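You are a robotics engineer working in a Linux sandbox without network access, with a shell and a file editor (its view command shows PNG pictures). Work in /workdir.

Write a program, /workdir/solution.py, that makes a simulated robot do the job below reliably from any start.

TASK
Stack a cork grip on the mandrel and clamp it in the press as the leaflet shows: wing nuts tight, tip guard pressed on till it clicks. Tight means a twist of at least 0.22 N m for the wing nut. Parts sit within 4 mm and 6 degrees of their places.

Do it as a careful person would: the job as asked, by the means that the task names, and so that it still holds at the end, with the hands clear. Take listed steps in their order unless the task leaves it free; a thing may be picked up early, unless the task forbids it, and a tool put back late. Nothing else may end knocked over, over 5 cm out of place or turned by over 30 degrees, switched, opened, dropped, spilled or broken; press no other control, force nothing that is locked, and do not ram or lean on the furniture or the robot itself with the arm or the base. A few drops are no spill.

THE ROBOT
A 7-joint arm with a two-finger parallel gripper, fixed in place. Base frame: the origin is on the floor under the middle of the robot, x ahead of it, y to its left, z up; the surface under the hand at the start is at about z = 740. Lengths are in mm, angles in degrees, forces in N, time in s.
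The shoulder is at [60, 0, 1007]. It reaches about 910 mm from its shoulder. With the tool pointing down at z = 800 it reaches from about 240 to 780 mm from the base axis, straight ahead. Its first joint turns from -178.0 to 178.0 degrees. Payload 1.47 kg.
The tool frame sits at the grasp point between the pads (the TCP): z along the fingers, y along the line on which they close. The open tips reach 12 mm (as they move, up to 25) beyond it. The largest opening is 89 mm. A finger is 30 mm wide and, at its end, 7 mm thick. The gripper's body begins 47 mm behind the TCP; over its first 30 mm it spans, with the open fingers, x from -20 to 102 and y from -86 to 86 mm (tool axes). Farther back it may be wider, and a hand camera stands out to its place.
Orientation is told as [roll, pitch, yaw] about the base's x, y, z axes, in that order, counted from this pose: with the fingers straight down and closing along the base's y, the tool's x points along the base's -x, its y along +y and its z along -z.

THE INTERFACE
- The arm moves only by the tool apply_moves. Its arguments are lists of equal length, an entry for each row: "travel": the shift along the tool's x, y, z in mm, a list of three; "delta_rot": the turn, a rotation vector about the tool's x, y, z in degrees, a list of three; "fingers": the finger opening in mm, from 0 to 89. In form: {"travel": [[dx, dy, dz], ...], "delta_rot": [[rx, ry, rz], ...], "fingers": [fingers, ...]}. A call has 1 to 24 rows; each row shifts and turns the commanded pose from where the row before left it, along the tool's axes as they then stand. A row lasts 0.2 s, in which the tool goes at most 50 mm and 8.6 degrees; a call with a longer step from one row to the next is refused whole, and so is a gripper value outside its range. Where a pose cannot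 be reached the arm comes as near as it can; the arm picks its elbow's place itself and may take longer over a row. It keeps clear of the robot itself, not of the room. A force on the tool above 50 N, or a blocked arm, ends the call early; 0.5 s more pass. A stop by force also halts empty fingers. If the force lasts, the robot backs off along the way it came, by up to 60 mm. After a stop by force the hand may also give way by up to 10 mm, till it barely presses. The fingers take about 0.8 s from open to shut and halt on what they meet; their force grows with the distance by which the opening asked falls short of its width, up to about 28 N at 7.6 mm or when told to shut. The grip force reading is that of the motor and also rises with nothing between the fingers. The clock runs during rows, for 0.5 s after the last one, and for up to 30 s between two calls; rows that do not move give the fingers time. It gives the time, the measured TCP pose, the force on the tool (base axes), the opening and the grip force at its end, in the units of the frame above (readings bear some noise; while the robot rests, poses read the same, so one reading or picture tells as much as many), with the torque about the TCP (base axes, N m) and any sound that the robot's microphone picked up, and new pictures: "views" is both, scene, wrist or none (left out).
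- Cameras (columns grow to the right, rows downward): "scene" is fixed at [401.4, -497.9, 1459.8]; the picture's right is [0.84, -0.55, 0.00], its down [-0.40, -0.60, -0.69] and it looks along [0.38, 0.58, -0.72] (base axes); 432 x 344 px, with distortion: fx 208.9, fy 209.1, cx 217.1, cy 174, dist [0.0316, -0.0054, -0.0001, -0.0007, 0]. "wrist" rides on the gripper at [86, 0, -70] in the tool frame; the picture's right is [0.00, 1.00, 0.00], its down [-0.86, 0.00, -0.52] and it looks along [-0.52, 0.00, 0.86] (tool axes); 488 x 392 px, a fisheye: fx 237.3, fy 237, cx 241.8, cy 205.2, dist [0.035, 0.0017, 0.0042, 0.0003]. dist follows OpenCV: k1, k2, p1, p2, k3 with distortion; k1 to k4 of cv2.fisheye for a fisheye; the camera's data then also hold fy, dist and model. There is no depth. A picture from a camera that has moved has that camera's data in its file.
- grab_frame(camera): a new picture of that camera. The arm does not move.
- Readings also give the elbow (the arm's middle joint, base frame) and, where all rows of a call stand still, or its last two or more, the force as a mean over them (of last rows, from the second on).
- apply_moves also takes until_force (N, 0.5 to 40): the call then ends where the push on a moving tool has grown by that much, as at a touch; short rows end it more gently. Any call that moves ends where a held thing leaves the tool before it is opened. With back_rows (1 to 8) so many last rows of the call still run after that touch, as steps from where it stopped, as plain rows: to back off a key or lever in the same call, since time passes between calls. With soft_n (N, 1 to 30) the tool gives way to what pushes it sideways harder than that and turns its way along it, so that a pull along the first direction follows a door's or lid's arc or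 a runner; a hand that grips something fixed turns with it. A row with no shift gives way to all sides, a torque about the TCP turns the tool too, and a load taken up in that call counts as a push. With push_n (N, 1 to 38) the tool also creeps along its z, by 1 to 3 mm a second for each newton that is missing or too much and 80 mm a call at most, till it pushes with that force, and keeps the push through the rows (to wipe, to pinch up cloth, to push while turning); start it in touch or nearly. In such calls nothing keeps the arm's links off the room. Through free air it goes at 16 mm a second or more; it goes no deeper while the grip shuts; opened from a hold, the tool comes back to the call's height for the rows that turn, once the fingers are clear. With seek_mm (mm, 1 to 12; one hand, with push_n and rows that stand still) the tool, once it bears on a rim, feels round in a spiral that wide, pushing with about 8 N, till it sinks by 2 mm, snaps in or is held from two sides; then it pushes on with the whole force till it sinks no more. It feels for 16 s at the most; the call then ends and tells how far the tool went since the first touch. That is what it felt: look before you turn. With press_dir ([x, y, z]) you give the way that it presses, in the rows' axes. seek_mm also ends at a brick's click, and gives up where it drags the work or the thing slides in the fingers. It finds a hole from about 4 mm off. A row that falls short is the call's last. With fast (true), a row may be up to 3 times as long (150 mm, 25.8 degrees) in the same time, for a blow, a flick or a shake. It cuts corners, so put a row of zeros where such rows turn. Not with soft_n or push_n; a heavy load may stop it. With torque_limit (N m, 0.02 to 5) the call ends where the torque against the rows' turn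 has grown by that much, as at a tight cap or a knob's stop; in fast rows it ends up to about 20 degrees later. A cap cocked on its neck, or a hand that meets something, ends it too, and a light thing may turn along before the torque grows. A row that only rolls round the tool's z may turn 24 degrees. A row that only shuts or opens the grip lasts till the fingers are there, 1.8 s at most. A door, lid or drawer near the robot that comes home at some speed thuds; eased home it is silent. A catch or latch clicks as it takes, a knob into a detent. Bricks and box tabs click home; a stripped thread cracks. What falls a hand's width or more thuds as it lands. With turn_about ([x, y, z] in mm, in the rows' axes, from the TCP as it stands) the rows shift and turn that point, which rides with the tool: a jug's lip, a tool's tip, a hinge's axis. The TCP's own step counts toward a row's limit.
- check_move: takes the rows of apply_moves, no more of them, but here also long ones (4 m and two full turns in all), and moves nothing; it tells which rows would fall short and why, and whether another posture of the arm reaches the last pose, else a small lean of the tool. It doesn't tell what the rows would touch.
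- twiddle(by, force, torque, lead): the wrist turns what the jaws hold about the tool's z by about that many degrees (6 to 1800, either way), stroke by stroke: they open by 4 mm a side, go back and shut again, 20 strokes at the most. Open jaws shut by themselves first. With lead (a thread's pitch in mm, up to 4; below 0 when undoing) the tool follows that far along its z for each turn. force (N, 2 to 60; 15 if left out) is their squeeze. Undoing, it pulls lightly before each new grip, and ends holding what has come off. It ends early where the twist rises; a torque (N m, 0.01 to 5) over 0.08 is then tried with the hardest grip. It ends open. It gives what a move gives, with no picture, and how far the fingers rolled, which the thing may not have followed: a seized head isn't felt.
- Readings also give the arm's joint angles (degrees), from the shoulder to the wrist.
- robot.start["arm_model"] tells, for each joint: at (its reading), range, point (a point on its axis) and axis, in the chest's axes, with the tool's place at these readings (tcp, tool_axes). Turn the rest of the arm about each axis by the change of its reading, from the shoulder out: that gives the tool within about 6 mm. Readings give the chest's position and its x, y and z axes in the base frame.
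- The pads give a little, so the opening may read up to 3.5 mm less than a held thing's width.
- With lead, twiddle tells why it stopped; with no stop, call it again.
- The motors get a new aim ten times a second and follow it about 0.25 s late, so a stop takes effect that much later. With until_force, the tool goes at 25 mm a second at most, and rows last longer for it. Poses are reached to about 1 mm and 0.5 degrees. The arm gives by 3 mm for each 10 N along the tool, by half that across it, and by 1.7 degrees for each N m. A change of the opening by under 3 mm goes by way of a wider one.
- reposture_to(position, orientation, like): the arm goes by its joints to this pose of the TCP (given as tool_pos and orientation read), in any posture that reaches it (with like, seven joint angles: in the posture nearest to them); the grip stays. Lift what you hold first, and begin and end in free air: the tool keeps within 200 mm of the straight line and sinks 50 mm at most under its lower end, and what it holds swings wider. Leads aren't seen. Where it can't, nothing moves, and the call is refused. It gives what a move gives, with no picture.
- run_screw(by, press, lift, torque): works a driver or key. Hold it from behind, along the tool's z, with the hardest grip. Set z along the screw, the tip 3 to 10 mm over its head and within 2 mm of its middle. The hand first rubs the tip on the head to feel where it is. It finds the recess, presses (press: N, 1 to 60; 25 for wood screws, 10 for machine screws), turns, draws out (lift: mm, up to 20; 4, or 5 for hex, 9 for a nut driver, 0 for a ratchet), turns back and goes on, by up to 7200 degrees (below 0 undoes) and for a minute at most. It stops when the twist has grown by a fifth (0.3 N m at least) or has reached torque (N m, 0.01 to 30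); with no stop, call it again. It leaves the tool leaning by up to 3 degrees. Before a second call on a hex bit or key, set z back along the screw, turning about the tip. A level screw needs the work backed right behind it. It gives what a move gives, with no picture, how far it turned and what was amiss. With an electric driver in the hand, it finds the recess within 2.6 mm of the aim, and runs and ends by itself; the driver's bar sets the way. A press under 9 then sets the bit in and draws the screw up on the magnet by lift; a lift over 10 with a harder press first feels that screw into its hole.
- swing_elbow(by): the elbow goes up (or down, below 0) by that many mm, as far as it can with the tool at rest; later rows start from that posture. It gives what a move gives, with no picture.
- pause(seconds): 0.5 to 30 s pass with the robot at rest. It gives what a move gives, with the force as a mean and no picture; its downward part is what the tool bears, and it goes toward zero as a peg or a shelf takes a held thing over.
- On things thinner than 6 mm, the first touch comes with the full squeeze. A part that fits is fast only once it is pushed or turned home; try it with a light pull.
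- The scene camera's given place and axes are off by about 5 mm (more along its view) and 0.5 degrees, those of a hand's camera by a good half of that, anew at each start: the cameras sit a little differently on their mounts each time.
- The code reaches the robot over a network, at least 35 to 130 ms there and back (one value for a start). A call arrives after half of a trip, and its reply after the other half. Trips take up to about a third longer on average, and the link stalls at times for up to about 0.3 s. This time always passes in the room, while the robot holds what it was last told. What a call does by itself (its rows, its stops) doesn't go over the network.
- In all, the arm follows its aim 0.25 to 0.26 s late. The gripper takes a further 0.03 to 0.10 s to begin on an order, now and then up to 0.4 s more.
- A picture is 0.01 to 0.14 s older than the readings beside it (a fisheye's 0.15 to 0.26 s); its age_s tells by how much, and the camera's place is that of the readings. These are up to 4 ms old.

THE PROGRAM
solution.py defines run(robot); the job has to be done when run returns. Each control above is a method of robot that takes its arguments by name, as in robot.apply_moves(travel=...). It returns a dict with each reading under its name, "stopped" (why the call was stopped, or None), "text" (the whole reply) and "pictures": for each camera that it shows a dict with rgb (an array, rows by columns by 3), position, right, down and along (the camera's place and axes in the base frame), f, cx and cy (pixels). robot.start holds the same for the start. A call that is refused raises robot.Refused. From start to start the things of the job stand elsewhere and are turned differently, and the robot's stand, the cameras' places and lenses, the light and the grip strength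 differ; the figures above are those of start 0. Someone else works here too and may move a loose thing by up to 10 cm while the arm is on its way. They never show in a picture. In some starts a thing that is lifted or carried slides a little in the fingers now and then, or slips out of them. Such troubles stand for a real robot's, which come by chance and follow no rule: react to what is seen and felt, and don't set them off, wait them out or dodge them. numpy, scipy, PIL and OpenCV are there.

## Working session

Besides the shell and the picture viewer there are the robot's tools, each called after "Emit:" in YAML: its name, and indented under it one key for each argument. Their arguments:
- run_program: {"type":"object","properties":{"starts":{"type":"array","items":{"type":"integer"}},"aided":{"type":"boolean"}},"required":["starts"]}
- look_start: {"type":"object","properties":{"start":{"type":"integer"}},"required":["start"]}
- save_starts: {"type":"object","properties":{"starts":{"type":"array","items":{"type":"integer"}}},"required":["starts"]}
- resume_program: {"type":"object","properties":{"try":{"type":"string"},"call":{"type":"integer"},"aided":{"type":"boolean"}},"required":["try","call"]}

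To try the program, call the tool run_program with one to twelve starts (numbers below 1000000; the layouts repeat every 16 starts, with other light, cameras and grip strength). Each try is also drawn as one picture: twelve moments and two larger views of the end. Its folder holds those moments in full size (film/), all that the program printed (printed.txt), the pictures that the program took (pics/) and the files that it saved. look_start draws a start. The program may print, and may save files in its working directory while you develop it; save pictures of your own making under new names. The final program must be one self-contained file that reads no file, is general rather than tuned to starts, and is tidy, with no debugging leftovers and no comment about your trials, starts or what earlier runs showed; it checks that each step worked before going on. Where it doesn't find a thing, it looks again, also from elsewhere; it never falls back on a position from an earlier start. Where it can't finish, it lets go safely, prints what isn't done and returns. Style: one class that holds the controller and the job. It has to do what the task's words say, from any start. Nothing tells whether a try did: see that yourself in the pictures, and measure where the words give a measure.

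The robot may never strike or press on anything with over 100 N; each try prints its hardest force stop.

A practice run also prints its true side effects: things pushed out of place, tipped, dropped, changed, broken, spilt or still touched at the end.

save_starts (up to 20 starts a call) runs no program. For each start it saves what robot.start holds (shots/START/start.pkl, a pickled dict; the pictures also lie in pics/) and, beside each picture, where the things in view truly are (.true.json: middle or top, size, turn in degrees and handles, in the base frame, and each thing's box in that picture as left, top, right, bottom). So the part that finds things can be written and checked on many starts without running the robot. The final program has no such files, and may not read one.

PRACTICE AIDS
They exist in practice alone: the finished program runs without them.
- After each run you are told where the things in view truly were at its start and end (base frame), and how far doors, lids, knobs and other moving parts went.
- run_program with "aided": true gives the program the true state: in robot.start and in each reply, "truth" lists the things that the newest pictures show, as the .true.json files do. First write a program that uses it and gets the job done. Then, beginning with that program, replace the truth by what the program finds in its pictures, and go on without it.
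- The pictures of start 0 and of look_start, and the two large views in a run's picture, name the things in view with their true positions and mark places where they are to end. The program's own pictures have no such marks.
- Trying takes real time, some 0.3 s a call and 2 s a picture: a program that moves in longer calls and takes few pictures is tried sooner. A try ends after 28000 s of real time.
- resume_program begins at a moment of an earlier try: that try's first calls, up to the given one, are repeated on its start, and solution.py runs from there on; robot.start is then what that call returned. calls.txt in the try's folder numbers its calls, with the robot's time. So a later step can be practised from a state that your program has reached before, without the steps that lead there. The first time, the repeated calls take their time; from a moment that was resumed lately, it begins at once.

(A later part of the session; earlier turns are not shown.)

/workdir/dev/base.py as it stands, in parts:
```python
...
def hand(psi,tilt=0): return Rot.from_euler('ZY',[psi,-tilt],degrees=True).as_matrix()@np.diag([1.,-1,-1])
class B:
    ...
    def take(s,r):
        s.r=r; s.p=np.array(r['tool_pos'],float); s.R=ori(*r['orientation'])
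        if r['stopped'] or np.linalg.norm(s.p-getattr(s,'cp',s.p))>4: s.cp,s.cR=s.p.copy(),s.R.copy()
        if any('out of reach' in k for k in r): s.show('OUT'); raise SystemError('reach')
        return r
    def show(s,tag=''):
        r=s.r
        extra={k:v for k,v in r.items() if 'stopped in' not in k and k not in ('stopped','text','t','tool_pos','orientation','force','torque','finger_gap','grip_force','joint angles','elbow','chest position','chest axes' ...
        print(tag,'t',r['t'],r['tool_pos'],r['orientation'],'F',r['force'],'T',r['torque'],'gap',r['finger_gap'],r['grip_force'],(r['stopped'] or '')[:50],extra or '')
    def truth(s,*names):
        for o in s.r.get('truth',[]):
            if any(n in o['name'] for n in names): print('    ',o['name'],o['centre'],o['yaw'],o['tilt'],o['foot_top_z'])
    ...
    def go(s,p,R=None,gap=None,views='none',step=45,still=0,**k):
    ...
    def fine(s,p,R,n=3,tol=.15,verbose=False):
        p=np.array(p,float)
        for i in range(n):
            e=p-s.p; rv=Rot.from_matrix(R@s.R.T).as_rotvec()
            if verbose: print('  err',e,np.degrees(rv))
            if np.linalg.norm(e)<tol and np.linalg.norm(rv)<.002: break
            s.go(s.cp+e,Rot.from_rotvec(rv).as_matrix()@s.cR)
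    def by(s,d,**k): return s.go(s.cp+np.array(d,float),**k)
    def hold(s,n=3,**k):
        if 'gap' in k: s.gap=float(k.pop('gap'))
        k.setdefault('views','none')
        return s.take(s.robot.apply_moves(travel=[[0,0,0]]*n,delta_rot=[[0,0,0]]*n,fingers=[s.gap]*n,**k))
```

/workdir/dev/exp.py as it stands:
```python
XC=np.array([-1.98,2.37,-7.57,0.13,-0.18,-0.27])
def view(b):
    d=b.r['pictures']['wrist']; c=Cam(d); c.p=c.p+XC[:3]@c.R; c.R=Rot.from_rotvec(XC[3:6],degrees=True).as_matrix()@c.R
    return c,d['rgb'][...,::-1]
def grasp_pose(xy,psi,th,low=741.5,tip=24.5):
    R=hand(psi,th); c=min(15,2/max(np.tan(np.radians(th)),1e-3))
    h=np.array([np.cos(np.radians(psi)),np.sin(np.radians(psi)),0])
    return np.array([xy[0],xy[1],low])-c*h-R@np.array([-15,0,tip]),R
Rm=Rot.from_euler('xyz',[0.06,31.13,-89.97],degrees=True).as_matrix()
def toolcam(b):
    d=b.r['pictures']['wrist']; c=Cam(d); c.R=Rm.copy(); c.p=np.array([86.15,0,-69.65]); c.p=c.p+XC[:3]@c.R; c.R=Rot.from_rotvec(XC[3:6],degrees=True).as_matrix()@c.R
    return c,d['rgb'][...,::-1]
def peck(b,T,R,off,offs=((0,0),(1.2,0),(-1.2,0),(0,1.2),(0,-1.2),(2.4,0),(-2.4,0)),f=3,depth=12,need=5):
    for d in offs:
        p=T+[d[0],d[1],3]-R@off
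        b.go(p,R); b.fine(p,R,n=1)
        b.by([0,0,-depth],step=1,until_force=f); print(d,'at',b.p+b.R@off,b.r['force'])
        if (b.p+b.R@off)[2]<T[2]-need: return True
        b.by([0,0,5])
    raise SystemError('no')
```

```bash
cd /workdir; grep -v "730.0, -289" runs/015_start0/printed.txt | cut -c1-260
```

```text
push t 494.7 [599.9, 89.5, 966.0] [-0.1, 0.0, 89.8] F [-1.1, 2.5, 1.5] T [0.01, 0.04, -0.03] gap 16.0 27.4  
turned t 496.4 [599.2, 89.9, 965.7] [0.0, -0.2, 24.9] F [-1.3, 3.1, 2.5] T [-0.04, 0.02, 0.05] gap 16.0 27.7  
     wing nut [600.0, 90.0, 949.0] -159.0 0 [939.0, 959.0]
[17.6, 14.8, -9.2, 98.8, 2.6, 66.4, 162.8] os: [599.2, 89.9, 965.7]
orientation: [0.0, -0.2, 24.9]
force: [-1.3, 3.1, 2.5]
torque: [-0.04, 0.02, 0.05]
finger_gap: 16.0
grip_force: 27.7
joint angles: [17.6, 14.8, -9.2, 98.8, 2.6, 66.4, 162.8]
elbow: [180.9, 29.2, 1274.4]
joints allow a turn about the tool's z of: [10.0, -350.0]
chest position: [-0.1, -0.0, 1006.9]
chest axes: [[1.0, 0.0, 0.0001], [0.0, 1.0, -0.0001], [-0.0001, 0.0001, 1.0]]
closed t 501.3 [599.3, 89.9, 964.4] [0.0, -0.1, -155.0] F [-1.3, 1.9, 0.0] T [0.07, 0.02, 0.01] gap 15.9 28.0  {'mean force': [-0.71, 0.83, 0.32]}
turned t 504.9 [600.5, 90.5, 964.0] [-0.2, -0.2, 25.0] F [2.6, 4.1, -0.3] T [0.11, -0.08, 0.04] gap 15.9 28.4  
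     press bar [600.0, 30.0, 924.0] -90.0 0 [916.0, 931.0]
     wing nut [600.0, 90.0, 949.0] 21.0 0 [939.0, 959.0]
closed t 509.8 [598.8, 89.9, 964.6] [0.0, 0.1, -155.0] F [-1.4, 2.3, -0.2] T [0.04, -0.01, 0.03] gap 15.7 27.9  {'mean force': [-0.97, 0.8, 0.16]}
turned t 513.3 [600.8, 90.5, 963.9] [-0.1, -0.4, 25.1] F [5.4, 3.7, 0.1] T [0.16, -0.16, 0.04] gap 15.7 27.3  
     press bar [600.0, 30.0, 924.0] -90.0 0 [916.0, 931.0]
     wing nut [600.0, 90.0, 948.0] -159.0 0 [938.0, 958.0]
closed t 518.2 [599.2, 89.9, 964.2] [0.0, 0.0, -155.0] F [-1.8, 2.6, -0.7] T [0.04, 0.03, 0.0] gap 15.9 27.8  {'mean force': [-0.41, 1.09, 0.06]}
turned t 521.8 [600.7, 90.4, 963.7] [0.0, -0.4, 25.2] F [2.9, 3.1, 0.6] T [-0.02, -0.09, 0.03] gap 15.9 28.2  
     press bar [600.0, 30.0, 924.0] -90.0 0 [916.0, 931.0]
     wing nut [600.0, 90.0, 947.0] 21.0 0 [937.0, 957.0]
closed t 526.7 [599.2, 89.8, 964.7] [0.0, 0.1, -155.0] F [-1.9, 1.0, 0.9] T [0.04, 0.02, 0.0] gap 15.9 27.7  {'mean force': [-0.87, 0.95, 0.05]}
turned t 530.2 [600.6, 90.6, 964.1] [-0.2, -0.2, 24.9] F [3.0, 2.9, 0.6] T [0.14, -0.06, 0.02] gap 15.9 28.0  
     press bar [600.0, 30.0, 924.0] -90.0 0 [916.0, 931.0]
     wing nut [600.0, 90.0, 947.0] -159.0 0 [937.0, 957.0]
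closed t 535.1 [599.1, 89.8, 964.6] [0.0, 0.3, -155.0] F [-1.5, 2.5, 0.5] T [0.05, 0.04, 0.05] gap 15.8 28.0  {'mean force': [-0.59, 1.24, 0.6]}
turned t 538.6 [600.6, 90.4, 963.9] [0.0, -0.4, 24.7] F [4.1, 3.2, 0.8] T [0.09, -0.04, 0.05] gap 15.8 28.0  
     press bar [600.0, 30.0, 924.0] -90.0 0 [916.0, 931.0]
     wing nut [600.0, 90.0, 946.0] 21.0 0 [936.0, 956.0]
closed t 543.7 [598.9, 89.8, 964.6] [-0.1, 0.0, -154.9] F [-1.3, 2.9, 0.4] T [0.01, 0.01, 0.04] gap 16.2 27.7  {'mean force': [-1.07, 1.28, 0.28]}
turned t 547.3 [600.8, 90.6, 964.1] [0.0, -0.1, 24.9] F [3.2, 3.6, -0.2] T [0.06, -0.09, 0.04] gap 16.2 28.1  
     press bar [600.0, 30.0, 924.0] -90.0 0 [916.0, 931.0]
     wing nut [600.0, 90.0, 946.0] -159.0 0 [936.0, 956.0]
closed t 552.3 [599.6, 90.3, 965.1] [0.2, 0.0, -155.0] F [-0.8, 2.3, 0.0] T [0.0, 0.0, 0.01] gap 16.0 28.2  {'mean force': [-0.4, 1.22, -0.01]}
turned t 555.8 [600.2, 90.3, 964.1] [0.0, -0.1, 25.0] F [3.2, 3.3, 0.3] T [0.14, -0.05, 0.06] gap 16.0 28.0  
     press bar [600.0, 30.0, 924.0] -90.0 0 [916.0, 931.0]
     wing nut [600.0, 90.0, 945.0] 21.0 0 [935.0, 955.0]
closed t 560.9 [599.9, 90.1, 964.5] [0.1, -0.1, -154.9] F [-1.4, 2.8, 1.3] T [0.02, 0.01, 0.01] gap 15.8 27.9  {'mean force': [-0.94, 0.99, 0.14]}
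turned t 564.5 [600.0, 90.2, 963.7] [0.1, -0.1, 24.7] F [1.4, 4.8, 0.1] T [0.02, 0.01, 0.06] gap 15.8 27.5  
     press bar [600.0, 30.0, 924.0] -90.0 0 [916.0, 931.0]
     wing nut [600.0, 90.0, 944.0] -159.0 0 [934.0, 954.0]
closed t 569.4 [599.3, 89.8, 964.7] [0.2, 0.0, -154.8] F [-0.6, 3.0, 0.2] T [0.05, 0.02, 0.02] gap 16.0 28.5  {'mean force': [-0.49, 1.15, 0.21]}
turned t 572.9 [600.3, 90.4, 964.1] [0.0, -0.5, 24.8] F [2.1, 4.3, -0.4] T [0.06, -0.1, 0.05] gap 16.0 28.2  
     press bar [600.0, 30.0, 924.0] -90.0 0 [916.0, 931.0]
     wing nut [600.0, 90.0, 944.0] 20.0 0 [934.0, 954.0]
closed t 577.8 [599.0, 89.9, 964.8] [0.0, 0.1, -154.8] F [-0.5, 2.2, -0.5] T [0.02, 0.02, 0.03] gap 15.8 27.6  {'mean force': [-0.65, 1.06, 0.38]}
turned t 581.4 [600.6, 90.8, 964.2] [-0.1, -0.5, 24.8] F [3.3, 4.3, 0.5] T [0.01, -0.12, 0.0] gap 15.8 27.4  
     press bar [600.0, 30.0, 924.0] -90.0 0 [916.0, 931.0]
     wing nut [600.0, 90.0, 943.0] -161.0 0 [933.0, 953.0]
closed t 586.2 [599.4, 89.9, 964.9] [0.0, 0.1, -155.0] F [-0.2, 2.1, -0.9] T [0.03, 0.01, 0.01] gap 15.9 28.6  {'mean force': [-0.53, 1.0, 0.25]}
turned t 589.8 [599.8, 90.2, 967.7] [-0.1, -0.1, 25.1] F [-2.1, 2.1, 4.5] T [0.02, 0.08, 0.04] gap 3.1 25.2  
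     press bar [600.0, 30.0, 924.0] -90.0 0 [916.0, 931.0]
     wing nut [600.0, 90.0, 942.0] 25.0 0 [932.0, 952.0]
closed t 594.7 [600.2, 90.3, 967.9] [0.1, 0.3, -155.1] F [-0.4, 1.4, 4.6] T [0.03, -0.04, 0.0] gap 3.1 25.4  {'mean force': [-0.47, 1.2, 2.29]}
turned t 598.2 [599.7, 90.0, 967.1] [0.0, -0.1, 24.9] F [-2.0, 2.1, 3.8] T [0.01, 0.08, 0.02] gap 3.1 25.3  
     press bar [600.0, 30.0, 924.0] -90.0 0 [916.0, 931.0]
     wing nut [600.0, 90.0, 942.0] -155.0 0 [932.0, 952.0]
closed t 603.3 [599.5, 90.3, 966.5] [0.2, 0.2, -155.1] F [-1.4, 0.8, 3.2] T [0.06, -0.01, 0.0] gap 3.1 25.5  {'mean force': [-0.55, 1.0, 1.62]}
turned t 607.7 [599.9, 90.5, 966.2] [-0.1, -0.3, 24.7] F [2.8, 2.5, 0.7] T [0.03, 0.06, 0.01] gap 3.1 25.7  
     press bar [600.0, 31.0, 925.0] -89.0 1 [915.0, 934.0]
     wing nut [600.0, 90.0, 941.0] 25.0 0 [931.0, 951.0]
closed t 612.9 [599.4, 90.0, 966.2] [0.0, 0.2, -154.9] F [-0.7, 2.1, 1.5] T [0.05, 0.04, -0.03] gap 2.9 24.6  {'mean force': [-0.89, 1.06, 1.54]}
turned t 618.0 [600.3, 90.6, 966.3] [0.0, -0.2, 25.2] F [-0.3, 3.3, 1.1] T [0.13, -0.07, 0.01] gap 2.9 25.3  
     press bar [600.0, 30.0, 925.0] -89.0 2 [914.0, 936.0]
     wing nut [600.0, 90.0, 941.0] -155.0 0 [931.0, 951.0]
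 t 619.4 [600.3, 90.6, 966.3] [0.0, -0.2, 25.2] F [0.9, 4.4, -0.1] T [0.11, -0.13, 0.02] gap 2.9 24.7  {'mean force': [0.41, 3.83, 1.56]}
153.75333094596863
```

```bash
cd /workdir; tail -1 runs/015_start0/calls.txt; cat > /tmp/r.py <<'EOF'
def stroke(b,T,z,deg=180,limit=.15,step=22.5,views='none',regrip=True):
    tr=[];ro=[];fi=[]
    if regrip:
        d=np.array([T[0],T[1],z])-b.p
        tr+=[[0,0,0]]; ro+=[[0,0,0]]; fi+=[46]
        tr+=[[0,0,0]]*8; ro+=[[0,0,-22.5]]*8; fi+=[46]*8
        tr+=[[0,0,0]]; ro+=[[0,0,0]]; fi+=[0]
    n=int(np.ceil(deg/step))
    tr+=[[0,0,deg/360*1.25/n]]*n; ro+=[[0,0,deg/n]]*n; fi+=[0]*n
    b.take(b.robot.apply_moves(travel=tr,delta_rot=ro,fingers=fi,views=views,torque_limit=limit))
def run(robot):
    t0=time.time()
    b=B(robot,0.)
    b.hold(1,gap=46); b.by([0,0,30],views='wrist'); b.truth('nut','bar')
    g,R=grasp_pose((730,-289.5),12,6,741.5)
    b.go([600,0,995],hand(-50)); b.go([640,-250,980],R,gap=30); b.go(g+[0,0,60],R)
    b.go(g,R,until_force=6); b.fine(g,R,n=1)
    b.hold(1,gap=0); b.show('closed'); off=b.R.T@(np.array([730,-289.5,740])-b.p); off[1]=0; print(off)
    b.by([0,0,35],views='wrist',still=2); b.truth('nut'); b.go([640,-250,990],R); R=hand(20,6)
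    T=np.array([600.3,-30.3,941.5])
    b.go(T+[0,0,25]-R@off,R,views='wrist',still=2); b.show(); b.truth('nut')
    p=T+[0,0,4]-R@off; b.go(p,R); b.fine(p,R,n=1)
    b.by([0,0,-12],step=1,until_force=4,views='wrist'); b.show('touch'); print(b.p+b.R@off); b.truth('nut')
    b.hold(1,gap=46); b.hold(3,views='wrist'); b.truth('nut')
    R=hand(20); p=T+[0,0,24]; b.go(p,R); b.fine(p,R,n=1); b.hold(1,gap=0); b.show('closed')
    stroke(b,T,0,regrip=False,views='wrist'); b.show('turned'); b.truth('nut','bar')
    for i in range(14):
        stroke(b,T,0,views='wrist'); b.show('turned'); b.truth('nut','bar')
        if b.r['stopped']: print(b.r['stopped']); break
    b.hold(4); b.show()
    print(time.time()-t0)
EOF
cat dev/cam.py dev/base.py dev/exp.py dev/fit0.py /tmp/r.py > solution.py
```

```text
408 619.4 s apply_moves
```

Emit:
resume_program:
  try: "runs/015_start0"
  call: 408
  aided: true

```text
start 0: the program ran to its end; ended at 711 s after 31 calls; force stops 0; side effects: grip bar is still touched; grip nut is still touched; picture: runs/016_start0/film.png
truly, at the start (base frame, mm): steel mandrel middle [731.0, 198.0, 851.0], turned 90.0 degrees; black cork ring middle [664.0, 267.0, 746.0], turned -89.0 degrees; red cork ring middle [643.0, -374.0, 746.0], turned -79.0 degrees; plain cork ring middle [766.0, 159.0, 746.0], turned 92.0 degrees; plain cork ring middle [497.0, 28.0, 746.0], turned -106.0 degrees; long cork ring middle [689.0, 83.0, 753.0], turned 4.0 degrees; green cork ring middle [721.0, -28.0, 746.0], turned 134.0 degrees; long cork ring middle [444.0, -3.0, 753.0], turned -173.0 degrees; plain cork ring middle [606.0, 233.0, 746.0], turned -105.0 degrees; red cork ring middle [418.0, -94.0, 746.0], turned -139.0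 degrees; black cork ring middle [676.0, 349.0, 746.0], turned 50.0 degrees; press bar middle [521.0, -184.0, 747.0], turned 12.0 degrees; wing nut middle [508.0, 160.0, 750.0], turned 52.0 degrees; wing nut middle [730.0, -289.0, 750.0], turned 12.0 degrees; tip guard middle [306.0, -232.0, 749.0], turned 137.0 degrees
truly, at the end (base frame, mm): steel mandrel middle [600.0, 30.0, 849.0], turned 99.0 degrees; black cork ring middle [600.0, 30.0, 771.0], turned -53.0 degrees; red cork ring middle [600.0, 30.0, 898.0], turned -42.0 degrees; plain cork ring middle [600.0, 30.0, 885.0], turned 138.0 degrees; plain cork ring middle [600.0, 30.0, 797.0], turned -5.0 degrees; long cork ring middle [600.0, 30.0, 866.0], turned 12.0 degrees; green cork ring middle [600.0, 29.0, 847.0], turned 45.0 degrees; long cork ring middle [600.0, 30.0, 828.0], turned -167.0 degrees; plain cork ring middle [600.0, 30.0, 809.0], turned -107.0 degrees; red cork ring middle [600.0, 30.0, 784.0], turned -83.0 degrees; black cork ring middle [601.0, 29.0, 910.0], turned 15.0 degrees; press bar middle [600.0, 30.0, 924.0], turned -90.0 degrees; wing nut middle [600.0, 90.0, 941.0], turned -145.0 degrees; wing nut middle [600.0, -30.0, 943.0], turned -19.0 degrees; tip guard middle [306.0, -232.0, 749.0], turned 137.0 degrees; cork grip leaflet middle [869.0, -254.0, 873.0], turned -91.0 degrees
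 
     press bar [600.0, 30.0, 925.0] -89.0 2 [914.0, 936.0]
     wing nut [600.0, 90.0, 941.0] -155.0 0 [931.0, 951.0]
     wing nut [600.0, -30.0, 947.0] 16.0 0 [937.0, 957.0]
turned t 674.4 [599.2, -30.1, 960.9] [0.1, 0.3, 20.0] F [-6.5, 1.8, 1.3] T [0.0, 0.07, 0.06] gap 16.0 28.1  
     press bar [599.0, 30.0, 925.0] -90.0 2 [914.0, 936.0]
     wing nut [600.0, 90.0, 941.0] -155.0 0 [931.0, 951.0]
     wing nut [600.0, -30.0, 946.0] -164.0 0 [936.0, 956.0]
turned t 680.4 [600.2, -29.8, 960.6] [0.3, 0.2, 19.7] F [-2.5, -0.2, 1.4] T [-0.07, 0.03, 0.03] gap 16.0 28.5  
     press bar [599.0, 30.0, 925.0] -90.0 2 [915.0, 935.0]
     wing nut [600.0, 90.0, 941.0] -155.0 0 [931.0, 951.0]
     wing nut [600.0, -30.0, 946.0] 15.0 0 [936.0, 956.0]
turned t 685.9 [599.2, -30.0, 960.0] [0.0, 0.0, 19.7] F [-3.0, 2.3, 4.0] T [-0.03, 0.01, 0.04] gap 16.0 28.1  
     press bar [599.0, 30.0, 925.0] -90.0 2 [915.0, 935.0]
     wing nut [600.0, 90.0, 941.0] -155.0 0 [931.0, 951.0]
     wing nut [600.0, -30.0, 945.0] -166.0 0 [935.0, 955.0]
turned t 691.7 [599.5, -30.0, 959.8] [0.1, 0.3, 19.9] F [-6.4, 2.2, 5.1] T [-0.02, 0.09, 0.06] gap 16.0 28.3  
     press bar [599.0, 30.0, 925.0] -90.0 2 [915.0, 935.0]
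     wing nut [600.0, 90.0, 941.0] -155.0 0 [931.0, 951.0]
     wing nut [600.0, -30.0, 945.0] 14.0 0 [935.0, 955.0]
turned t 697.9 [600.0, -29.7, 959.5] [0.1, 0.1, 20.0] F [-2.5, 1.5, 2.6] T [-0.06, 0.03, 0.07] gap 16.0 28.3  
     press bar [600.0, 30.0, 925.0] -90.0 2 [915.0, 934.0]
     wing nut [600.0, 90.0, 941.0] -155.0 0 [931.0, 951.0]
     wing nut [600.0, -30.0, 944.0] -167.0 0 [934.0, 954.0]
turned t 704.5 [599.7, -29.8, 958.6] [0.1, 0.3, 20.1] F [-2.0, 0.1, 4.9] T [-0.12, 0.13, 0.06] gap 16.0 28.1  
     press bar [600.0, 30.0, 924.0] -90.0 1 [915.0, 934.0]
     wing nut [600.0, 90.0, 941.0] -153.0 0 [931.0, 951.0]
     wing nut [600.0, -30.0, 943.0] 18.0 0 [933.0, 953.0]
turned t 709.4 [601.2, -30.1, 958.5] [0.1, 0.2, 164.2] F [0.4, 0.0, 0.0] T [0.0, 0.0, -0.01] gap 16.0 27.9 stopped in row 13: the torque grew by the amount a 
     press bar [600.0, 30.0, 924.0] -90.0 1 [915.0, 934.0]
     wing nut [600.0, 90.0, 941.0] -145.0 0 [931.0, 951.0]
     wing nut [600.0, -30.0, 943.0] -19.0 0 [933.0, 953.0]
stopped in row 13: the torque grew by the amount asked; the commanded pose is now the measured one
 t 710.8 [601.2, -30.1, 958.5] [0.1, 0.2, 164.2] F [0.6, 1.3, 0.5] T [-0.03, 0.01, -0.01] gap 16.0 27.9  {'mean force': [0.92, 0.18, -0.07]}
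450.04844856262207
```

```bash
cd /workdir; cat runs/016_start0/printed.txt | cut -c1-220 | head -60
```

```text
     press bar [600.0, 30.0, 925.0] -89.0 2 [914.0, 936.0]
     wing nut [600.0, 90.0, 941.0] -155.0 0 [931.0, 951.0]
     wing nut [730.0, -289.0, 750.0] 12.0 0 [740.0, 760.0]
closed t 635.5 [727.0, -289.9, 767.3] [0.0, 6.1, -167.8] F [-0.4, 0.2, 0.1] T [-0.04, 0.02, -0.03] gap 15.9 28.2  {'mean force': [0.16, 0.04, -0.17]}
[ 0.1   0.   27.47]
     wing nut [731.0, -289.0, 786.0] 12.0 0 [776.0, 796.0]
 t 640.5 [597.9, -30.3, 994.2] [-0.4, 6.2, -159.9] F [0.5, -0.5, -1.0] T [0.0, -0.01, 0.02] gap 15.9 27.6  {'mean force': [0.2, 0.4, -0.33]}
     wing nut [600.0, 90.0, 941.0] -155.0 0 [931.0, 951.0]
     wing nut [601.0, -29.0, 977.0] 19.0 1 [967.0, 987.0]
touch t 644.0 [596.2, -31.2, 967.0] [0.2, 5.7, -159.9] F [0.8, -0.4, 0.2] T [0.06, 0.01, -0.07] gap 15.9 27.6 stopped in row 7: the force on the tool changed by 
[598.89 -30.32 939.68]
     wing nut [600.0, 90.0, 941.0] -155.0 0 [931.0, 951.0]
     wing nut [600.0, -30.0, 950.0] 18.0 0 [940.0, 960.0]
     wing nut [600.0, 90.0, 941.0] -155.0 0 [931.0, 951.0]
     wing nut [600.0, -30.0, 950.0] 18.0 0 [940.0, 960.0]
closed t 649.0 [600.8, -29.7, 964.5] [-0.2, 0.1, -159.7] F [0.1, 2.6, -0.1] T [0.06, 0.0, 0.01] gap 16.0 28.2  {'mean force': [-0.07, 1.22, 0.0]}
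turned t 651.2 [599.6, -30.1, 963.8] [0.2, 0.5, 19.6] F [-6.8, 2.7, 1.5] T [-0.02, 0.09, 0.09] gap 16.0 28.2  
     press bar [600.0, 30.0, 925.0] -89.0 2 [914.0, 936.0]
     wing nut [600.0, 90.0, 941.0] -155.0 0 [931.0, 951.0]
     wing nut [600.0, -30.0, 949.0] -162.0 0 [939.0, 959.0]
turned t 657.0 [599.2, -30.1, 963.7] [0.0, 0.3, 20.0] F [-4.0, 0.3, 1.8] T [0.01, 0.08, 0.04] gap 16.0 28.0  
     press bar [600.0, 30.0, 925.0] -89.0 2 [914.0, 936.0]
     wing nut [600.0, 90.0, 941.0] -155.0 0 [931.0, 951.0]
     wing nut [600.0, -30.0, 948.0] 17.0 0 [938.0, 958.0]
turned t 662.8 [599.2, -30.2, 962.6] [0.0, 0.1, 19.7] F [-5.1, 1.4, 0.0] T [-0.02, 0.01, 0.03] gap 16.0 28.4  
     press bar [600.0, 30.0, 925.0] -89.0 2 [914.0, 936.0]
     wing nut [600.0, 90.0, 941.0] -155.0 0 [931.0, 951.0]
     wing nut [600.0, -30.0, 948.0] -163.0 0 [938.0, 958.0]
turned t 668.6 [599.9, -29.7, 961.4] [0.0, 0.0, 19.8] F [-3.9, 0.7, 1.0] T [0.04, 0.04, 0.05] gap 16.0 28.3  
     press bar [600.0, 30.0, 925.0] -89.0 2 [914.0, 936.0]
     wing nut [600.0, 90.0, 941.0] -155.0 0 [931.0, 951.0]
     wing nut [600.0, -30.0, 947.0] 16.0 0 [937.0, 957.0]
turned t 674.4 [599.2, -30.1, 960.9] [0.1, 0.3, 20.0] F [-6.5, 1.8, 1.3] T [0.0, 0.07, 0.06] gap 16.0 28.1  
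     press bar [599.0, 30.0, 925.0] -90.0 2 [914.0, 936.0]
     wing nut [600.0, 90.0, 941.0] -155.0 0 [931.0, 951.0]
     wing nut [600.0, -30.0, 946.0] -164.0 0 [936.0, 956.0]
turned t 680.4 [600.2, -29.8, 960.6] [0.3, 0.2, 19.7] F [-2.5, -0.2, 1.4] T [-0.07, 0.03, 0.03] gap 16.0 28.5  
     press bar [599.0, 30.0, 925.0] -90.0 2 [915.0, 935.0]
     wing nut [600.0, 90.0, 941.0] -155.0 0 [931.0, 951.0]
     wing nut [600.0, -30.0, 946.0] 15.0 0 [936.0, 956.0]
turned t 685.9 [599.2, -30.0, 960.0] [0.0, 0.0, 19.7] F [-3.0, 2.3, 4.0] T [-0.03, 0.01, 0.04] gap 16.0 28.1  
     press bar [599.0, 30.0, 925.0] -90.0 2 [915.0, 935.0]
     wing nut [600.0, 90.0, 941.0] -155.0 0 [931.0, 951.0]
     wing nut [600.0, -30.0, 945.0] -166.0 0 [935.0, 955.0]
turned t 691.7 [599.5, -30.0, 959.8] [0.1, 0.3, 19.9] F [-6.4, 2.2, 5.1] T [-0.02, 0.09, 0.06] gap 16.0 28.3  
     press bar [599.0, 30.0, 925.0] -90.0 2 [915.0, 935.0]
     wing nut [600.0, 90.0, 941.0] -155.0 0 [931.0, 951.0]
     wing nut [600.0, -30.0, 945.0] 14.0 0 [935.0, 955.0]
turned t 697.9 [600.0, -29.7, 959.5] [0.1, 0.1, 20.0] F [-2.5, 1.5, 2.6] T [-0.06, 0.03, 0.07] gap 16.0 28.3  
     press bar [600.0, 30.0, 925.0] -90.0 2 [915.0, 934.0]
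     wing nut [600.0, 90.0, 941.0] -155.0 0 [931.0, 951.0]
     wing nut [600.0, -30.0, 944.0] -167.0 0 [934.0, 954.0]
turned t 704.5 [599.7, -29.8, 958.6] [0.1, 0.3, 20.1] F [-2.0, 0.1, 4.9] T [-0.12, 0.13, 0.06] gap 16.0 28.1  
     press bar [600.0, 30.0, 924.0] -90.0 1 [915.0, 934.0]
     wing nut [600.0, 90.0, 941.0] -153.0 0 [931.0, 951.0]
     wing nut [600.0, -30.0, 943.0] 18.0 0 [933.0, 953.0]
turned t 709.4 [601.2, -30.1, 958.5] [0.1, 0.2, 164.2] F [0.4, 0.0, 0.0] T [0.0, 0.0, -0.01] gap 16.0 27.9 stopped in row 13: the torque grew by the amount a 
     press bar [600.0, 30.0, 924.0] -90.0 1 [915.0, 934.0]
     wing nut [600.0, 90.0, 941.0] -145.0 0 [931.0, 951.0]
     wing nut [600.0, -30.0, 943.0] -19.0 0 [933.0, 953.0]
```

```bash
cd /workdir; tail -1 runs/016_start0/calls.txt; cat > /tmp/r.py <<'EOF'
def roll(b,deg,limit,step=6,views='none'):
    n=int(np.ceil(abs(deg)/step))
    b.take(b.robot.apply_moves(travel=[[0,0,0]]*n,delta_rot=[[0,0,deg/n]]*n,fingers=[b.gap]*n,views=views,torque_limit=limit))
    b.cp,b.cR=b.p.copy(),b.R.copy()
def run(robot):
    t0=time.time()
    b=B(robot,0.)
    T=np.array([600.3,-30.1,941.5])
    b.hold(1,gap=46); 
    R=hand(-19); p=T+[0,0,27.5]; b.go(p,R); b.fine(p,R,n=1); b.hold(1,gap=0,views='wrist'); b.show('closed'); b.truth('nut','bar'); print(time.time()-t0)
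    for lim in (.1,.15,.2,.25,.3):
        roll(b,40,lim,views='wrist',step=4); b.show('turned %g'%lim); b.truth('nut','bar'); b.hold(3); b.show(); print(time.time()-t0)
        if b.r['joint angles'][6]>130: break
    print(time.time()-t0)
EOF
cat dev/cam.py dev/base.py dev/exp.py dev/fit0.py /tmp/r.py > solution.py
```

```text
439 710.8 s apply_moves
```

Emit:
resume_program:
  try: "runs/016_start0"
  call: 439
  aided: true

```text
start 0: the program ran to its end; ended at 725 s after 14 calls; force stops 0; side effects: grip nut is still touched; picture: runs/017_start0/film.png
truly, at the start (base frame, mm): steel mandrel middle [731.0, 198.0, 851.0], turned 90.0 degrees; black cork ring middle [664.0, 267.0, 746.0], turned -89.0 degrees; red cork ring middle [643.0, -374.0, 746.0], turned -79.0 degrees; plain cork ring middle [766.0, 159.0, 746.0], turned 92.0 degrees; plain cork ring middle [497.0, 28.0, 746.0], turned -106.0 degrees; long cork ring middle [689.0, 83.0, 753.0], turned 4.0 degrees; green cork ring middle [721.0, -28.0, 746.0], turned 134.0 degrees; long cork ring middle [444.0, -3.0, 753.0], turned -173.0 degrees; plain cork ring middle [606.0, 233.0, 746.0], turned -105.0 degrees; red cork ring middle [418.0, -94.0, 746.0], turned -139.0 degrees; black cork ring middle [676.0, 349.0, 746.0], turned 50.0 degrees; press bar middle [521.0, -184.0, 747.0], turned 12.0 degrees; wing nut middle [508.0, 160.0, 750.0], turned 52.0 degrees; wing nut middle [730.0, -289.0, 750.0], turned 12.0 degrees; tip guard middle [306.0, -232.0, 749.0], turned 137.0 degrees
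truly, at the end (base frame, mm): steel mandrel middle [600.0, 30.0, 852.0], turned 99.0 degrees; black cork ring middle [600.0, 30.0, 771.0], turned -53.0 degrees; red cork ring middle [600.0, 31.0, 898.0], turned -42.0 degrees; plain cork ring middle [600.0, 31.0, 885.0], turned 138.0 degrees; plain cork ring middle [600.0, 30.0, 797.0], turned -5.0 degrees; long cork ring middle [600.0, 31.0, 866.0], turned 12.0 degrees; green cork ring middle [600.0, 30.0, 847.0], turned 45.0 degrees; long cork ring middle [600.0, 30.0, 828.0], turned -167.0 degrees; plain cork ring middle [600.0, 30.0, 809.0], turned -107.0 degrees; red cork ring middle [600.0, 30.0, 784.0], turned -83.0 degrees; press bar middle [600.0, 31.0, 924.0], turned -90.0 degrees; wing nut middle [600.0, 90.0, 941.0], turned -130.0 degrees; wing nut middle [600.0, -30.0, 943.0], turned -30.0 degrees; tip guard middle [306.0, -232.0, 749.0], turned 137.0 degrees; cork grip leaflet middle [869.0, -254.0, 873.0], turned -91.0 degrees
 [0.0, -0.1, 160.5] F [-0.5, 0.1, 1.4] T [-0.03, -0.12, -0.09] gap 3.4 25.4 stopped in row 2: the torque grew by the amount as 
     press bar [600.0, 31.0, 924.0] -90.0 1 [915.0, 934.0]
     wing nut [600.0, 90.0, 941.0] -138.0 0 [931.0, 951.0]
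     wing nut [600.0, -30.0, 943.0] -20.0 0 [933.0, 953.0]
 t 716.7 [600.5, -29.9, 968.6] [0.0, -0.2, 160.6] F [-0.5, 0.3, 0.2] T [0.07, 0.26, -0.06] gap 3.4 25.0  {'mean force': [0.31, 0.21, 1.72]}
72.43396615982056
turned 0.15 t 717.6 [600.5, -29.9, 968.5] [0.0, -0.3, 159.4] F [0.0, -0.6, -0.4] T [-0.14, -0.1, -0.07] gap 3.4 25.0 stopped in row 2: the torque grew by the amount as 
     press bar [600.0, 31.0, 924.0] -90.0 1 [915.0, 934.0]
     wing nut [600.0, 90.0, 941.0] -137.0 0 [931.0, 951.0]
     wing nut [600.0, -30.0, 943.0] -21.0 0 [933.0, 953.0]
 t 718.7 [600.6, -29.9, 968.5] [0.0, -0.3, 159.5] F [0.7, 0.8, 0.6] T [0.02, 0.18, 0.05] gap 3.4 25.1  {'mean force': [0.21, -0.05, 1.22]}
100.25039649009705
turned 0.2 t 719.7 [600.6, -29.9, 968.4] [0.1, -0.4, 157.1] F [0.9, -0.7, -1.1] T [0.11, 0.2, -0.01] gap 3.4 25.7 stopped in row 3: the torque grew by the amount as 
     press bar [600.0, 31.0, 924.0] -90.0 1 [915.0, 934.0]
     wing nut [600.0, 90.0, 941.0] -135.0 0 [931.0, 951.0]
     wing nut [600.0, -30.0, 943.0] -23.0 0 [933.0, 953.0]
 t 720.8 [600.6, -30.0, 968.4] [0.1, -0.5, 157.1] F [3.1, -0.6, -0.3] T [0.05, 0.13, 0.02] gap 3.4 24.8  {'mean force': [-0.11, -0.18, 1.41]}
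129.7485876083374
turned 0.25 t 721.9 [600.6, -30.0, 968.4] [0.1, -0.5, 152.6] F [-1.3, 0.7, 0.3] T [-0.07, -0.12, -0.11] gap 3.4 25.5 stopped in row 3: the torque grew by the amount as 
     press bar [600.0, 31.0, 924.0] -90.0 1 [915.0, 934.0]
     wing nut [600.0, 90.0, 941.0] -133.0 1 [931.0, 951.0]
     wing nut [600.0, -30.0, 943.0] -27.0 0 [933.0, 953.0]
 t 723.1 [600.6, -30.0, 968.3] [0.1, -0.5, 152.9] F [0.4, -0.5, -0.2] T [0.01, -0.04, 0.02] gap 3.4 25.3  {'mean force': [0.28, -0.33, 1.03]}
153.4513761997223
turned 0.3 t 724.0 [600.7, -30.0, 968.3] [0.2, -0.6, 150.3] F [0.1, -0.4, 0.0] T [0.01, -0.01, -0.03] gap 3.4 25.3 stopped in row 3: the torque grew by the amount as 
     press bar [600.0, 31.0, 924.0] -90.0 1 [915.0, 934.0]
     wing nut [600.0, 90.0, 941.0] -130.0 0 [931.0, 951.0]
     wing nut [600.0, -30.0, 943.0] -30.0 0 [933.0, 953.0]
 t 725.2 [600.7, -30.0, 968.3] [0.2, -0.6, 150.4] F [-4.3, 0.7, 2.0] T [-0.05, -0.11, 0.05] gap 3.4 25.7  {'mean force': [-0.07, -0.26, 1.28]}
179.52933812141418
179.5293471813202
```

```bash
cd /workdir; cat runs/017_start0/printed.txt | cut -c1-220 | head -24
```

```text
closed t 714.6 [600.4, -29.9, 968.5] [0.0, -0.1, 161.3] F [-0.4, 0.1, 2.3] T [-0.04, -0.13, -0.09] gap 3.4 25.3  {'mean force': [0.42, 0.05, 0.62]}
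     press bar [600.0, 31.0, 924.0] -90.0 1 [915.0, 934.0]
     wing nut [600.0, 90.0, 941.0] -140.0 0 [931.0, 951.0]
     wing nut [600.0, -30.0, 943.0] -19.0 0 [933.0, 953.0]
43.98800230026245
turned 0.1 t 715.5 [600.4, -29.9, 968.5] [0.0, -0.1, 160.5] F [-0.5, 0.1, 1.4] T [-0.03, -0.12, -0.09] gap 3.4 25.4 stopped in row 2: the torque grew by the amount as 
     press bar [600.0, 31.0, 924.0] -90.0 1 [915.0, 934.0]
     wing nut [600.0, 90.0, 941.0] -138.0 0 [931.0, 951.0]
     wing nut [600.0, -30.0, 943.0] -20.0 0 [933.0, 953.0]
 t 716.7 [600.5, -29.9, 968.6] [0.0, -0.2, 160.6] F [-0.5, 0.3, 0.2] T [0.07, 0.26, -0.06] gap 3.4 25.0  {'mean force': [0.31, 0.21, 1.72]}
72.43396615982056
turned 0.15 t 717.6 [600.5, -29.9, 968.5] [0.0, -0.3, 159.4] F [0.0, -0.6, -0.4] T [-0.14, -0.1, -0.07] gap 3.4 25.0 stopped in row 2: the torque grew by the amount as 
     press bar [600.0, 31.0, 924.0] -90.0 1 [915.0, 934.0]
     wing nut [600.0, 90.0, 941.0] -137.0 0 [931.0, 951.0]
     wing nut [600.0, -30.0, 943.0] -21.0 0 [933.0, 953.0]
 t 718.7 [600.6, -29.9, 968.5] [0.0, -0.3, 159.5] F [0.7, 0.8, 0.6] T [0.02, 0.18, 0.05] gap 3.4 25.1  {'mean force': [0.21, -0.05, 1.22]}
100.25039649009705
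turned 0.2 t 719.7 [600.6, -29.9, 968.4] [0.1, -0.4, 157.1] F [0.9, -0.7, -1.1] T [0.11, 0.2, -0.01] gap 3.4 25.7 stopped in row 3: the torque grew by the amount as 
     press bar [600.0, 31.0, 924.0] -90.0 1 [915.0, 934.0]
     wing nut [600.0, 90.0, 941.0] -135.0 0 [931.0, 951.0]
     wing nut [600.0, -30.0, 943.0] -23.0 0 [933.0, 953.0]
 t 720.8 [600.6, -30.0, 968.4] [0.1, -0.5, 157.1] F [3.1, -0.6, -0.3] T [0.05, 0.13, 0.02] gap 3.4 24.8  {'mean force': [-0.11, -0.18, 1.41]}
129.7485876083374
turned 0.25 t 721.9 [600.6, -30.0, 968.4] [0.1, -0.5, 152.6] F [-1.3, 0.7, 0.3] T [-0.07, -0.12, -0.11] gap 3.4 25.5 stopped in row 3: the torque grew by the amount as 
```

```bash
cd /workdir; grep -n " 581.4\| 572.9" runs/015_start0/calls.txt; cat > /tmp/r.py <<'EOF'
def roll(b,deg,limit=None,step=12,views='none'):
    n=int(np.ceil(abs(deg)/step)); k={'torque_limit':limit} if limit else {}
    b.take(b.robot.apply_moves(travel=[[0,0,0]]*n,delta_rot=[[0,0,deg/n]]*n,fingers=[b.gap]*n,views=views,**k))
    b.cp,b.cR=b.p.copy(),b.R.copy()
def stroke(b,dz=.625,views='none'):
    tr=[[0,0,0]]*10+[[0,0,dz/8]]*8; ro=[[0,0,0]]+[[0,0,-22.5]]*8+[[0,0,0]]+[[0,0,22.5]]*8; fi=[46]*9+[0]*9
    b.take(b.robot.apply_moves(travel=tr,delta_rot=ro,fingers=fi,views=views))
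def run(robot):
    t0=time.time()
    b=B(robot,0.)
    b.hold(1,gap=46); b.by([0,0,30],views='wrist'); b.truth('nut','bar')
    g,R=grasp_pose((730,-289.5),12,6,741.5)
    b.go([600,0,995],hand(-50)); b.go([640,-250,980],R,gap=30); b.go(g+[0,0,60],R)
    b.go(g,R,until_force=6); b.fine(g,R,n=1)
    b.hold(1,gap=0); b.show('closed'); off=b.R.T@(np.array([730,-289.5,740])-b.p); off[1]=0; print(off)
    b.by([0,0,35]); b.go([640,-250,990],R); R=hand(20,6)
    T=np.array([600.3,-30.3,941.5])
    b.go(T+[0,0,25]-R@off,R)
    p=T+[0,0,4]-R@off; b.go(p,R); b.fine(p,R,n=1)
    b.by([0,0,-12],step=1,until_force=4,views='wrist'); b.show('touch'); print(b.p+b.R@off); b.truth('nut')
    b.hold(1,gap=46)
    R=hand(20); p=T+[0,0,34.5]; b.go(p,R); b.fine(p,R,n=1); b.hold(1,gap=0); b.show('closed')
    roll(b,180,step=22.5); b.show('turned')
    for i in range(9):
        stroke(b,views='wrist' if i>6 else 'none'); b.show('turned'); b.truth('nut','bar'); print(time.time()-t0)
    print(time.time()-t0)
EOF
cat dev/cam.py dev/base.py dev/exp.py dev/fit0.py /tmp/r.py > solution.py
```

```text
387:387 572.9 s apply_moves
391:391 581.4 s apply_moves
```

Emit:
resume_program:
  try: "runs/015_start0"
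  call: 391
  aided: true

```text
start 0: the program ran to its end; ended at 665 s after 28 calls; force stops 0; side effects: grip nut is still touched; picture: runs/018_start0/film.png
truly, at the start (base frame, mm): steel mandrel middle [731.0, 198.0, 851.0], turned 90.0 degrees; black cork ring middle [664.0, 267.0, 746.0], turned -89.0 degrees; red cork ring middle [643.0, -374.0, 746.0], turned -79.0 degrees; plain cork ring middle [766.0, 159.0, 746.0], turned 92.0 degrees; plain cork ring middle [497.0, 28.0, 746.0], turned -106.0 degrees; long cork ring middle [689.0, 83.0, 753.0], turned 4.0 degrees; green cork ring middle [721.0, -28.0, 746.0], turned 134.0 degrees; long cork ring middle [444.0, -3.0, 753.0], turned -173.0 degrees; plain cork ring middle [606.0, 233.0, 746.0], turned -105.0 degrees; red cork ring middle [418.0, -94.0, 746.0], turned -139.0 degrees; black cork ring middle [676.0, 349.0, 746.0], turned 50.0 degrees; press bar middle [521.0, -184.0, 747.0], turned 12.0 degrees; wing nut middle [508.0, 160.0, 750.0], turned 52.0 degrees; wing nut middle [730.0, -289.0, 750.0], turned 12.0 degrees; tip guard middle [306.0, -232.0, 749.0], turned 137.0 degrees
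truly, at the end (base frame, mm): steel mandrel middle [600.0, 30.0, 849.0], turned 90.0 degrees; black cork ring middle [600.0, 30.0, 771.0], turned -53.0 degrees; red cork ring middle [600.0, 30.0, 897.0], turned -43.0 degrees; plain cork ring middle [600.0, 30.0, 885.0], turned 137.0 degrees; plain cork ring middle [600.0, 30.0, 796.0], turned -4.0 degrees; long cork ring middle [600.0, 30.0, 866.0], turned 11.0 degrees; green cork ring middle [600.0, 30.0, 847.0], turned 43.0 degrees; long cork ring middle [600.0, 30.0, 828.0], turned -167.0 degrees; plain cork ring middle [600.0, 30.0, 809.0], turned -107.0 degrees; red cork ring middle [600.0, 30.0, 784.0], turned -83.0 degrees; press bar middle [600.0, 30.0, 924.0], turned -90.0 degrees; wing nut middle [600.0, 90.0, 943.0], turned -161.0 degrees; wing nut middle [600.0, -30.0, 943.0], turned 20.0 degrees; tip guard middle [306.0, -232.0, 749.0], turned 137.0 degrees; cork grip leaflet middle [869.0, -254.0, 873.0], turned -91.0 degrees
8.0] 20.0 0 [938.0, 958.0]
35.97178912162781
turned t 623.1 [600.4, -29.7, 974.1] [0.2, -0.1, 19.6] F [2.3, 1.7, 1.4] T [0.06, 0.06, 0.04] gap 3.3 25.5  
     press bar [600.0, 30.0, 924.0] -90.0 0 [916.0, 931.0]
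     wing nut [600.0, 90.0, 943.0] -161.0 0 [933.0, 953.0]
     wing nut [600.0, -30.0, 948.0] -160.0 0 [938.0, 958.0]
40.8921754360199
turned t 629.0 [600.7, -29.5, 973.5] [0.0, -0.1, 19.7] F [-1.0, 0.8, 2.0] T [0.0, 0.03, 0.06] gap 3.3 25.1  
     press bar [600.0, 30.0, 924.0] -90.0 0 [916.0, 931.0]
     wing nut [600.0, 90.0, 943.0] -161.0 0 [933.0, 953.0]
     wing nut [600.0, -30.0, 947.0] 20.0 0 [937.0, 957.0]
46.3181939125061
turned t 634.3 [600.3, -29.7, 972.2] [0.1, -0.1, 19.7] F [0.4, 0.9, 0.6] T [0.0, 0.05, 0.05] gap 3.3 24.7  
     press bar [600.0, 30.0, 924.0] -90.0 0 [916.0, 931.0]
     wing nut [600.0, 90.0, 943.0] -161.0 0 [933.0, 953.0]
     wing nut [600.0, -30.0, 946.0] -160.0 0 [936.0, 956.0]
50.673712491989136
turned t 639.9 [600.0, -29.9, 971.9] [0.4, 0.0, 19.7] F [-2.9, 0.7, 1.9] T [0.04, -0.05, 0.05] gap 3.3 24.7  
     press bar [600.0, 30.0, 924.0] -90.0 0 [916.0, 931.0]
     wing nut [600.0, 90.0, 943.0] -161.0 0 [933.0, 953.0]
     wing nut [600.0, -30.0, 946.0] 20.0 0 [936.0, 956.0]
54.88278675079346
turned t 646.0 [600.5, -29.5, 970.1] [0.1, -0.1, 19.8] F [0.0, -0.8, -0.4] T [-0.04, -0.01, 0.03] gap 3.3 24.7  
     press bar [600.0, 30.0, 924.0] -90.0 0 [916.0, 931.0]
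     wing nut [600.0, 90.0, 943.0] -161.0 0 [933.0, 953.0]
     wing nut [600.0, -30.0, 945.0] -160.0 0 [935.0, 955.0]
60.15620708465576
turned t 651.7 [599.9, -30.0, 970.7] [0.3, -0.1, 19.7] F [-2.6, 0.6, 1.8] T [0.02, 0.01, 0.01] gap 3.3 25.0  
     press bar [600.0, 30.0, 924.0] -90.0 0 [916.0, 931.0]
     wing nut [600.0, 90.0, 943.0] -161.0 0 [933.0, 953.0]
     wing nut [600.0, -30.0, 945.0] 20.0 0 [935.0, 955.0]
64.48422527313232
turned t 657.7 [600.3, -29.7, 969.1] [0.1, -0.2, 19.9] F [-1.5, 0.3, 0.7] T [0.0, 0.02, 0.0] gap 3.3 25.6  
     press bar [600.0, 30.0, 924.0] -90.0 0 [916.0, 931.0]
     wing nut [600.0, 90.0, 943.0] -161.0 0 [933.0, 953.0]
     wing nut [600.0, -30.0, 944.0] -160.0 0 [934.0, 954.0]
70.5305724143982
turned t 664.5 [600.3, -29.8, 968.3] [0.2, -0.1, 19.8] F [-0.8, -0.2, 1.0] T [-0.01, 0.07, 0.03] gap 3.3 25.6  
     press bar [600.0, 30.0, 924.0] -90.0 0 [916.0, 931.0]
     wing nut [600.0, 90.0, 943.0] -161.0 0 [933.0, 953.0]
     wing nut [600.0, -30.0, 943.0] 20.0 0 [933.0, 953.0]
81.40926504135132
81.40927219390869
```

```bash
cd /workdir; cat runs/018_start0/printed.txt | cut -c1-200 | head -24; tail -1 runs/018_start0/calls.txt
```

```text
     press bar [600.0, 30.0, 924.0] -90.0 0 [916.0, 931.0]
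     wing nut [600.0, 90.0, 943.0] -161.0 0 [933.0, 953.0]
     wing nut [730.0, -289.0, 750.0] 12.0 0 [740.0, 760.0]
closed t 596.1 [727.3, -289.3, 768.2] [-0.1, 5.8, -167.6] F [1.0, 0.2, 0.8] T [-0.03, 0.0, 0.03] gap 15.8 28.1  {'mean force': [0.14, -0.15, 0.07]}
[-0.27  0.   28.32]
touch t 606.1 [596.9, -30.9, 968.1] [-0.2, 5.7, -159.9] F [-0.8, -0.5, 0.3] T [0.04, -0.01, 0.02] gap 15.8 28.6 stopped in row 7: the force on the tool changed by 
[599.26 -29.93 939.9 ]
     wing nut [600.0, 90.0, 943.0] -161.0 0 [933.0, 953.0]
     wing nut [600.0, -30.0, 950.0] 19.0 0 [940.0, 960.0]
closed t 609.9 [599.7, -30.0, 974.9] [-0.3, -0.1, -160.0] F [-0.3, 2.0, 0.0] T [0.02, 0.0, -0.03] gap 3.3 25.8  {'mean force': [-0.54, 0.49, -0.06]}
turned t 612.0 [600.3, -29.7, 974.4] [0.2, -0.2, 19.9] F [2.2, 2.8, 0.5] T [0.01, -0.01, 0.04] gap 3.3 25.3  
turned t 617.6 [600.4, -29.6, 974.5] [0.2, -0.2, 19.9] F [1.3, 2.5, -0.1] T [0.02, 0.05, 0.05] gap 3.3 25.4  
     press bar [600.0, 30.0, 924.0] -90.0 0 [916.0, 931.0]
     wing nut [600.0, 90.0, 943.0] -161.0 0 [933.0, 953.0]
     wing nut [600.0, -30.0, 948.0] 20.0 0 [938.0, 958.0]
35.97178912162781
turned t 623.1 [600.4, -29.7, 974.1] [0.2, -0.1, 19.6] F [2.3, 1.7, 1.4] T [0.06, 0.06, 0.04] gap 3.3 25.5  
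     press bar [600.0, 30.0, 924.0] -90.0 0 [916.0, 931.0]
     wing nut [600.0, 90.0, 943.0] -161.0 0 [933.0, 953.0]
     wing nut [600.0, -30.0, 948.0] -160.0 0 [938.0, 958.0]
40.8921754360199
turned t 629.0 [600.7, -29.5, 973.5] [0.0, -0.1, 19.7] F [-1.0, 0.8, 2.0] T [0.0, 0.03, 0.06] gap 3.3 25.1  
     press bar [600.0, 30.0, 924.0] -90.0 0 [916.0, 931.0]
     wing nut [600.0, 90.0, 943.0] -161.0 0 [933.0, 953.0]
419 664.5 s apply_moves
```

```bash
cd /workdir; cat > /tmp/r.py <<'EOF'
def roll(b,deg,limit=None,step=12,views='none'):
    n=int(np.ceil(abs(deg)/step)); k={'torque_limit':limit} if limit else {}
    b.take(b.robot.apply_moves(travel=[[0,0,0]]*n,delta_rot=[[0,0,deg/n]]*n,fingers=[b.gap]*n,views=views,**k))
    b.cp,b.cR=b.p.copy(),b.R.copy()
def stroke(b,dz=.625,views='none'):
    tr=[[0,0,0]]*10+[[0,0,dz/8]]*8; ro=[[0,0,0]]+[[0,0,-22.5]]*8+[[0,0,0]]+[[0,0,22.5]]*8; fi=[46]*9+[0]*9
    b.take(b.robot.apply_moves(travel=tr,delta_rot=ro,fingers=fi,views=views))
def run(robot):
    t0=time.time()
    b=B(robot,0.)
    def log(tag): b.show(tag); b.truth('nut','bar'); print('  real',round(time.time()-t0))
    stroke(b,views='wrist'); log('n2')
    b.hold(1,gap=46); b.by([0,0,20]); R=hand(19); p=np.array([600.3,89.8,968]); b.go(p+[0,0,20],R); b.go(p,R); b.fine(p,R,n=1); b.hold(1,gap=0)
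    roll(b,180,step=22.5,views='wrist'); log('n1')
    for k in range(4):
        b.hold(1,gap=46); roll(b,-180,step=22.5); b.go(p-[0,0,1],b.cR); b.hold(1,gap=0)
        for j in range(3):
            roll(b,60,step=15,views='wrist'); log('n1')
            if abs(b.r['torque'][2])>.3 or time.time()-t0>300: return
EOF
cat dev/cam.py dev/base.py dev/exp.py dev/fit0.py /tmp/r.py > solution.py
```

```text
(no output)
```

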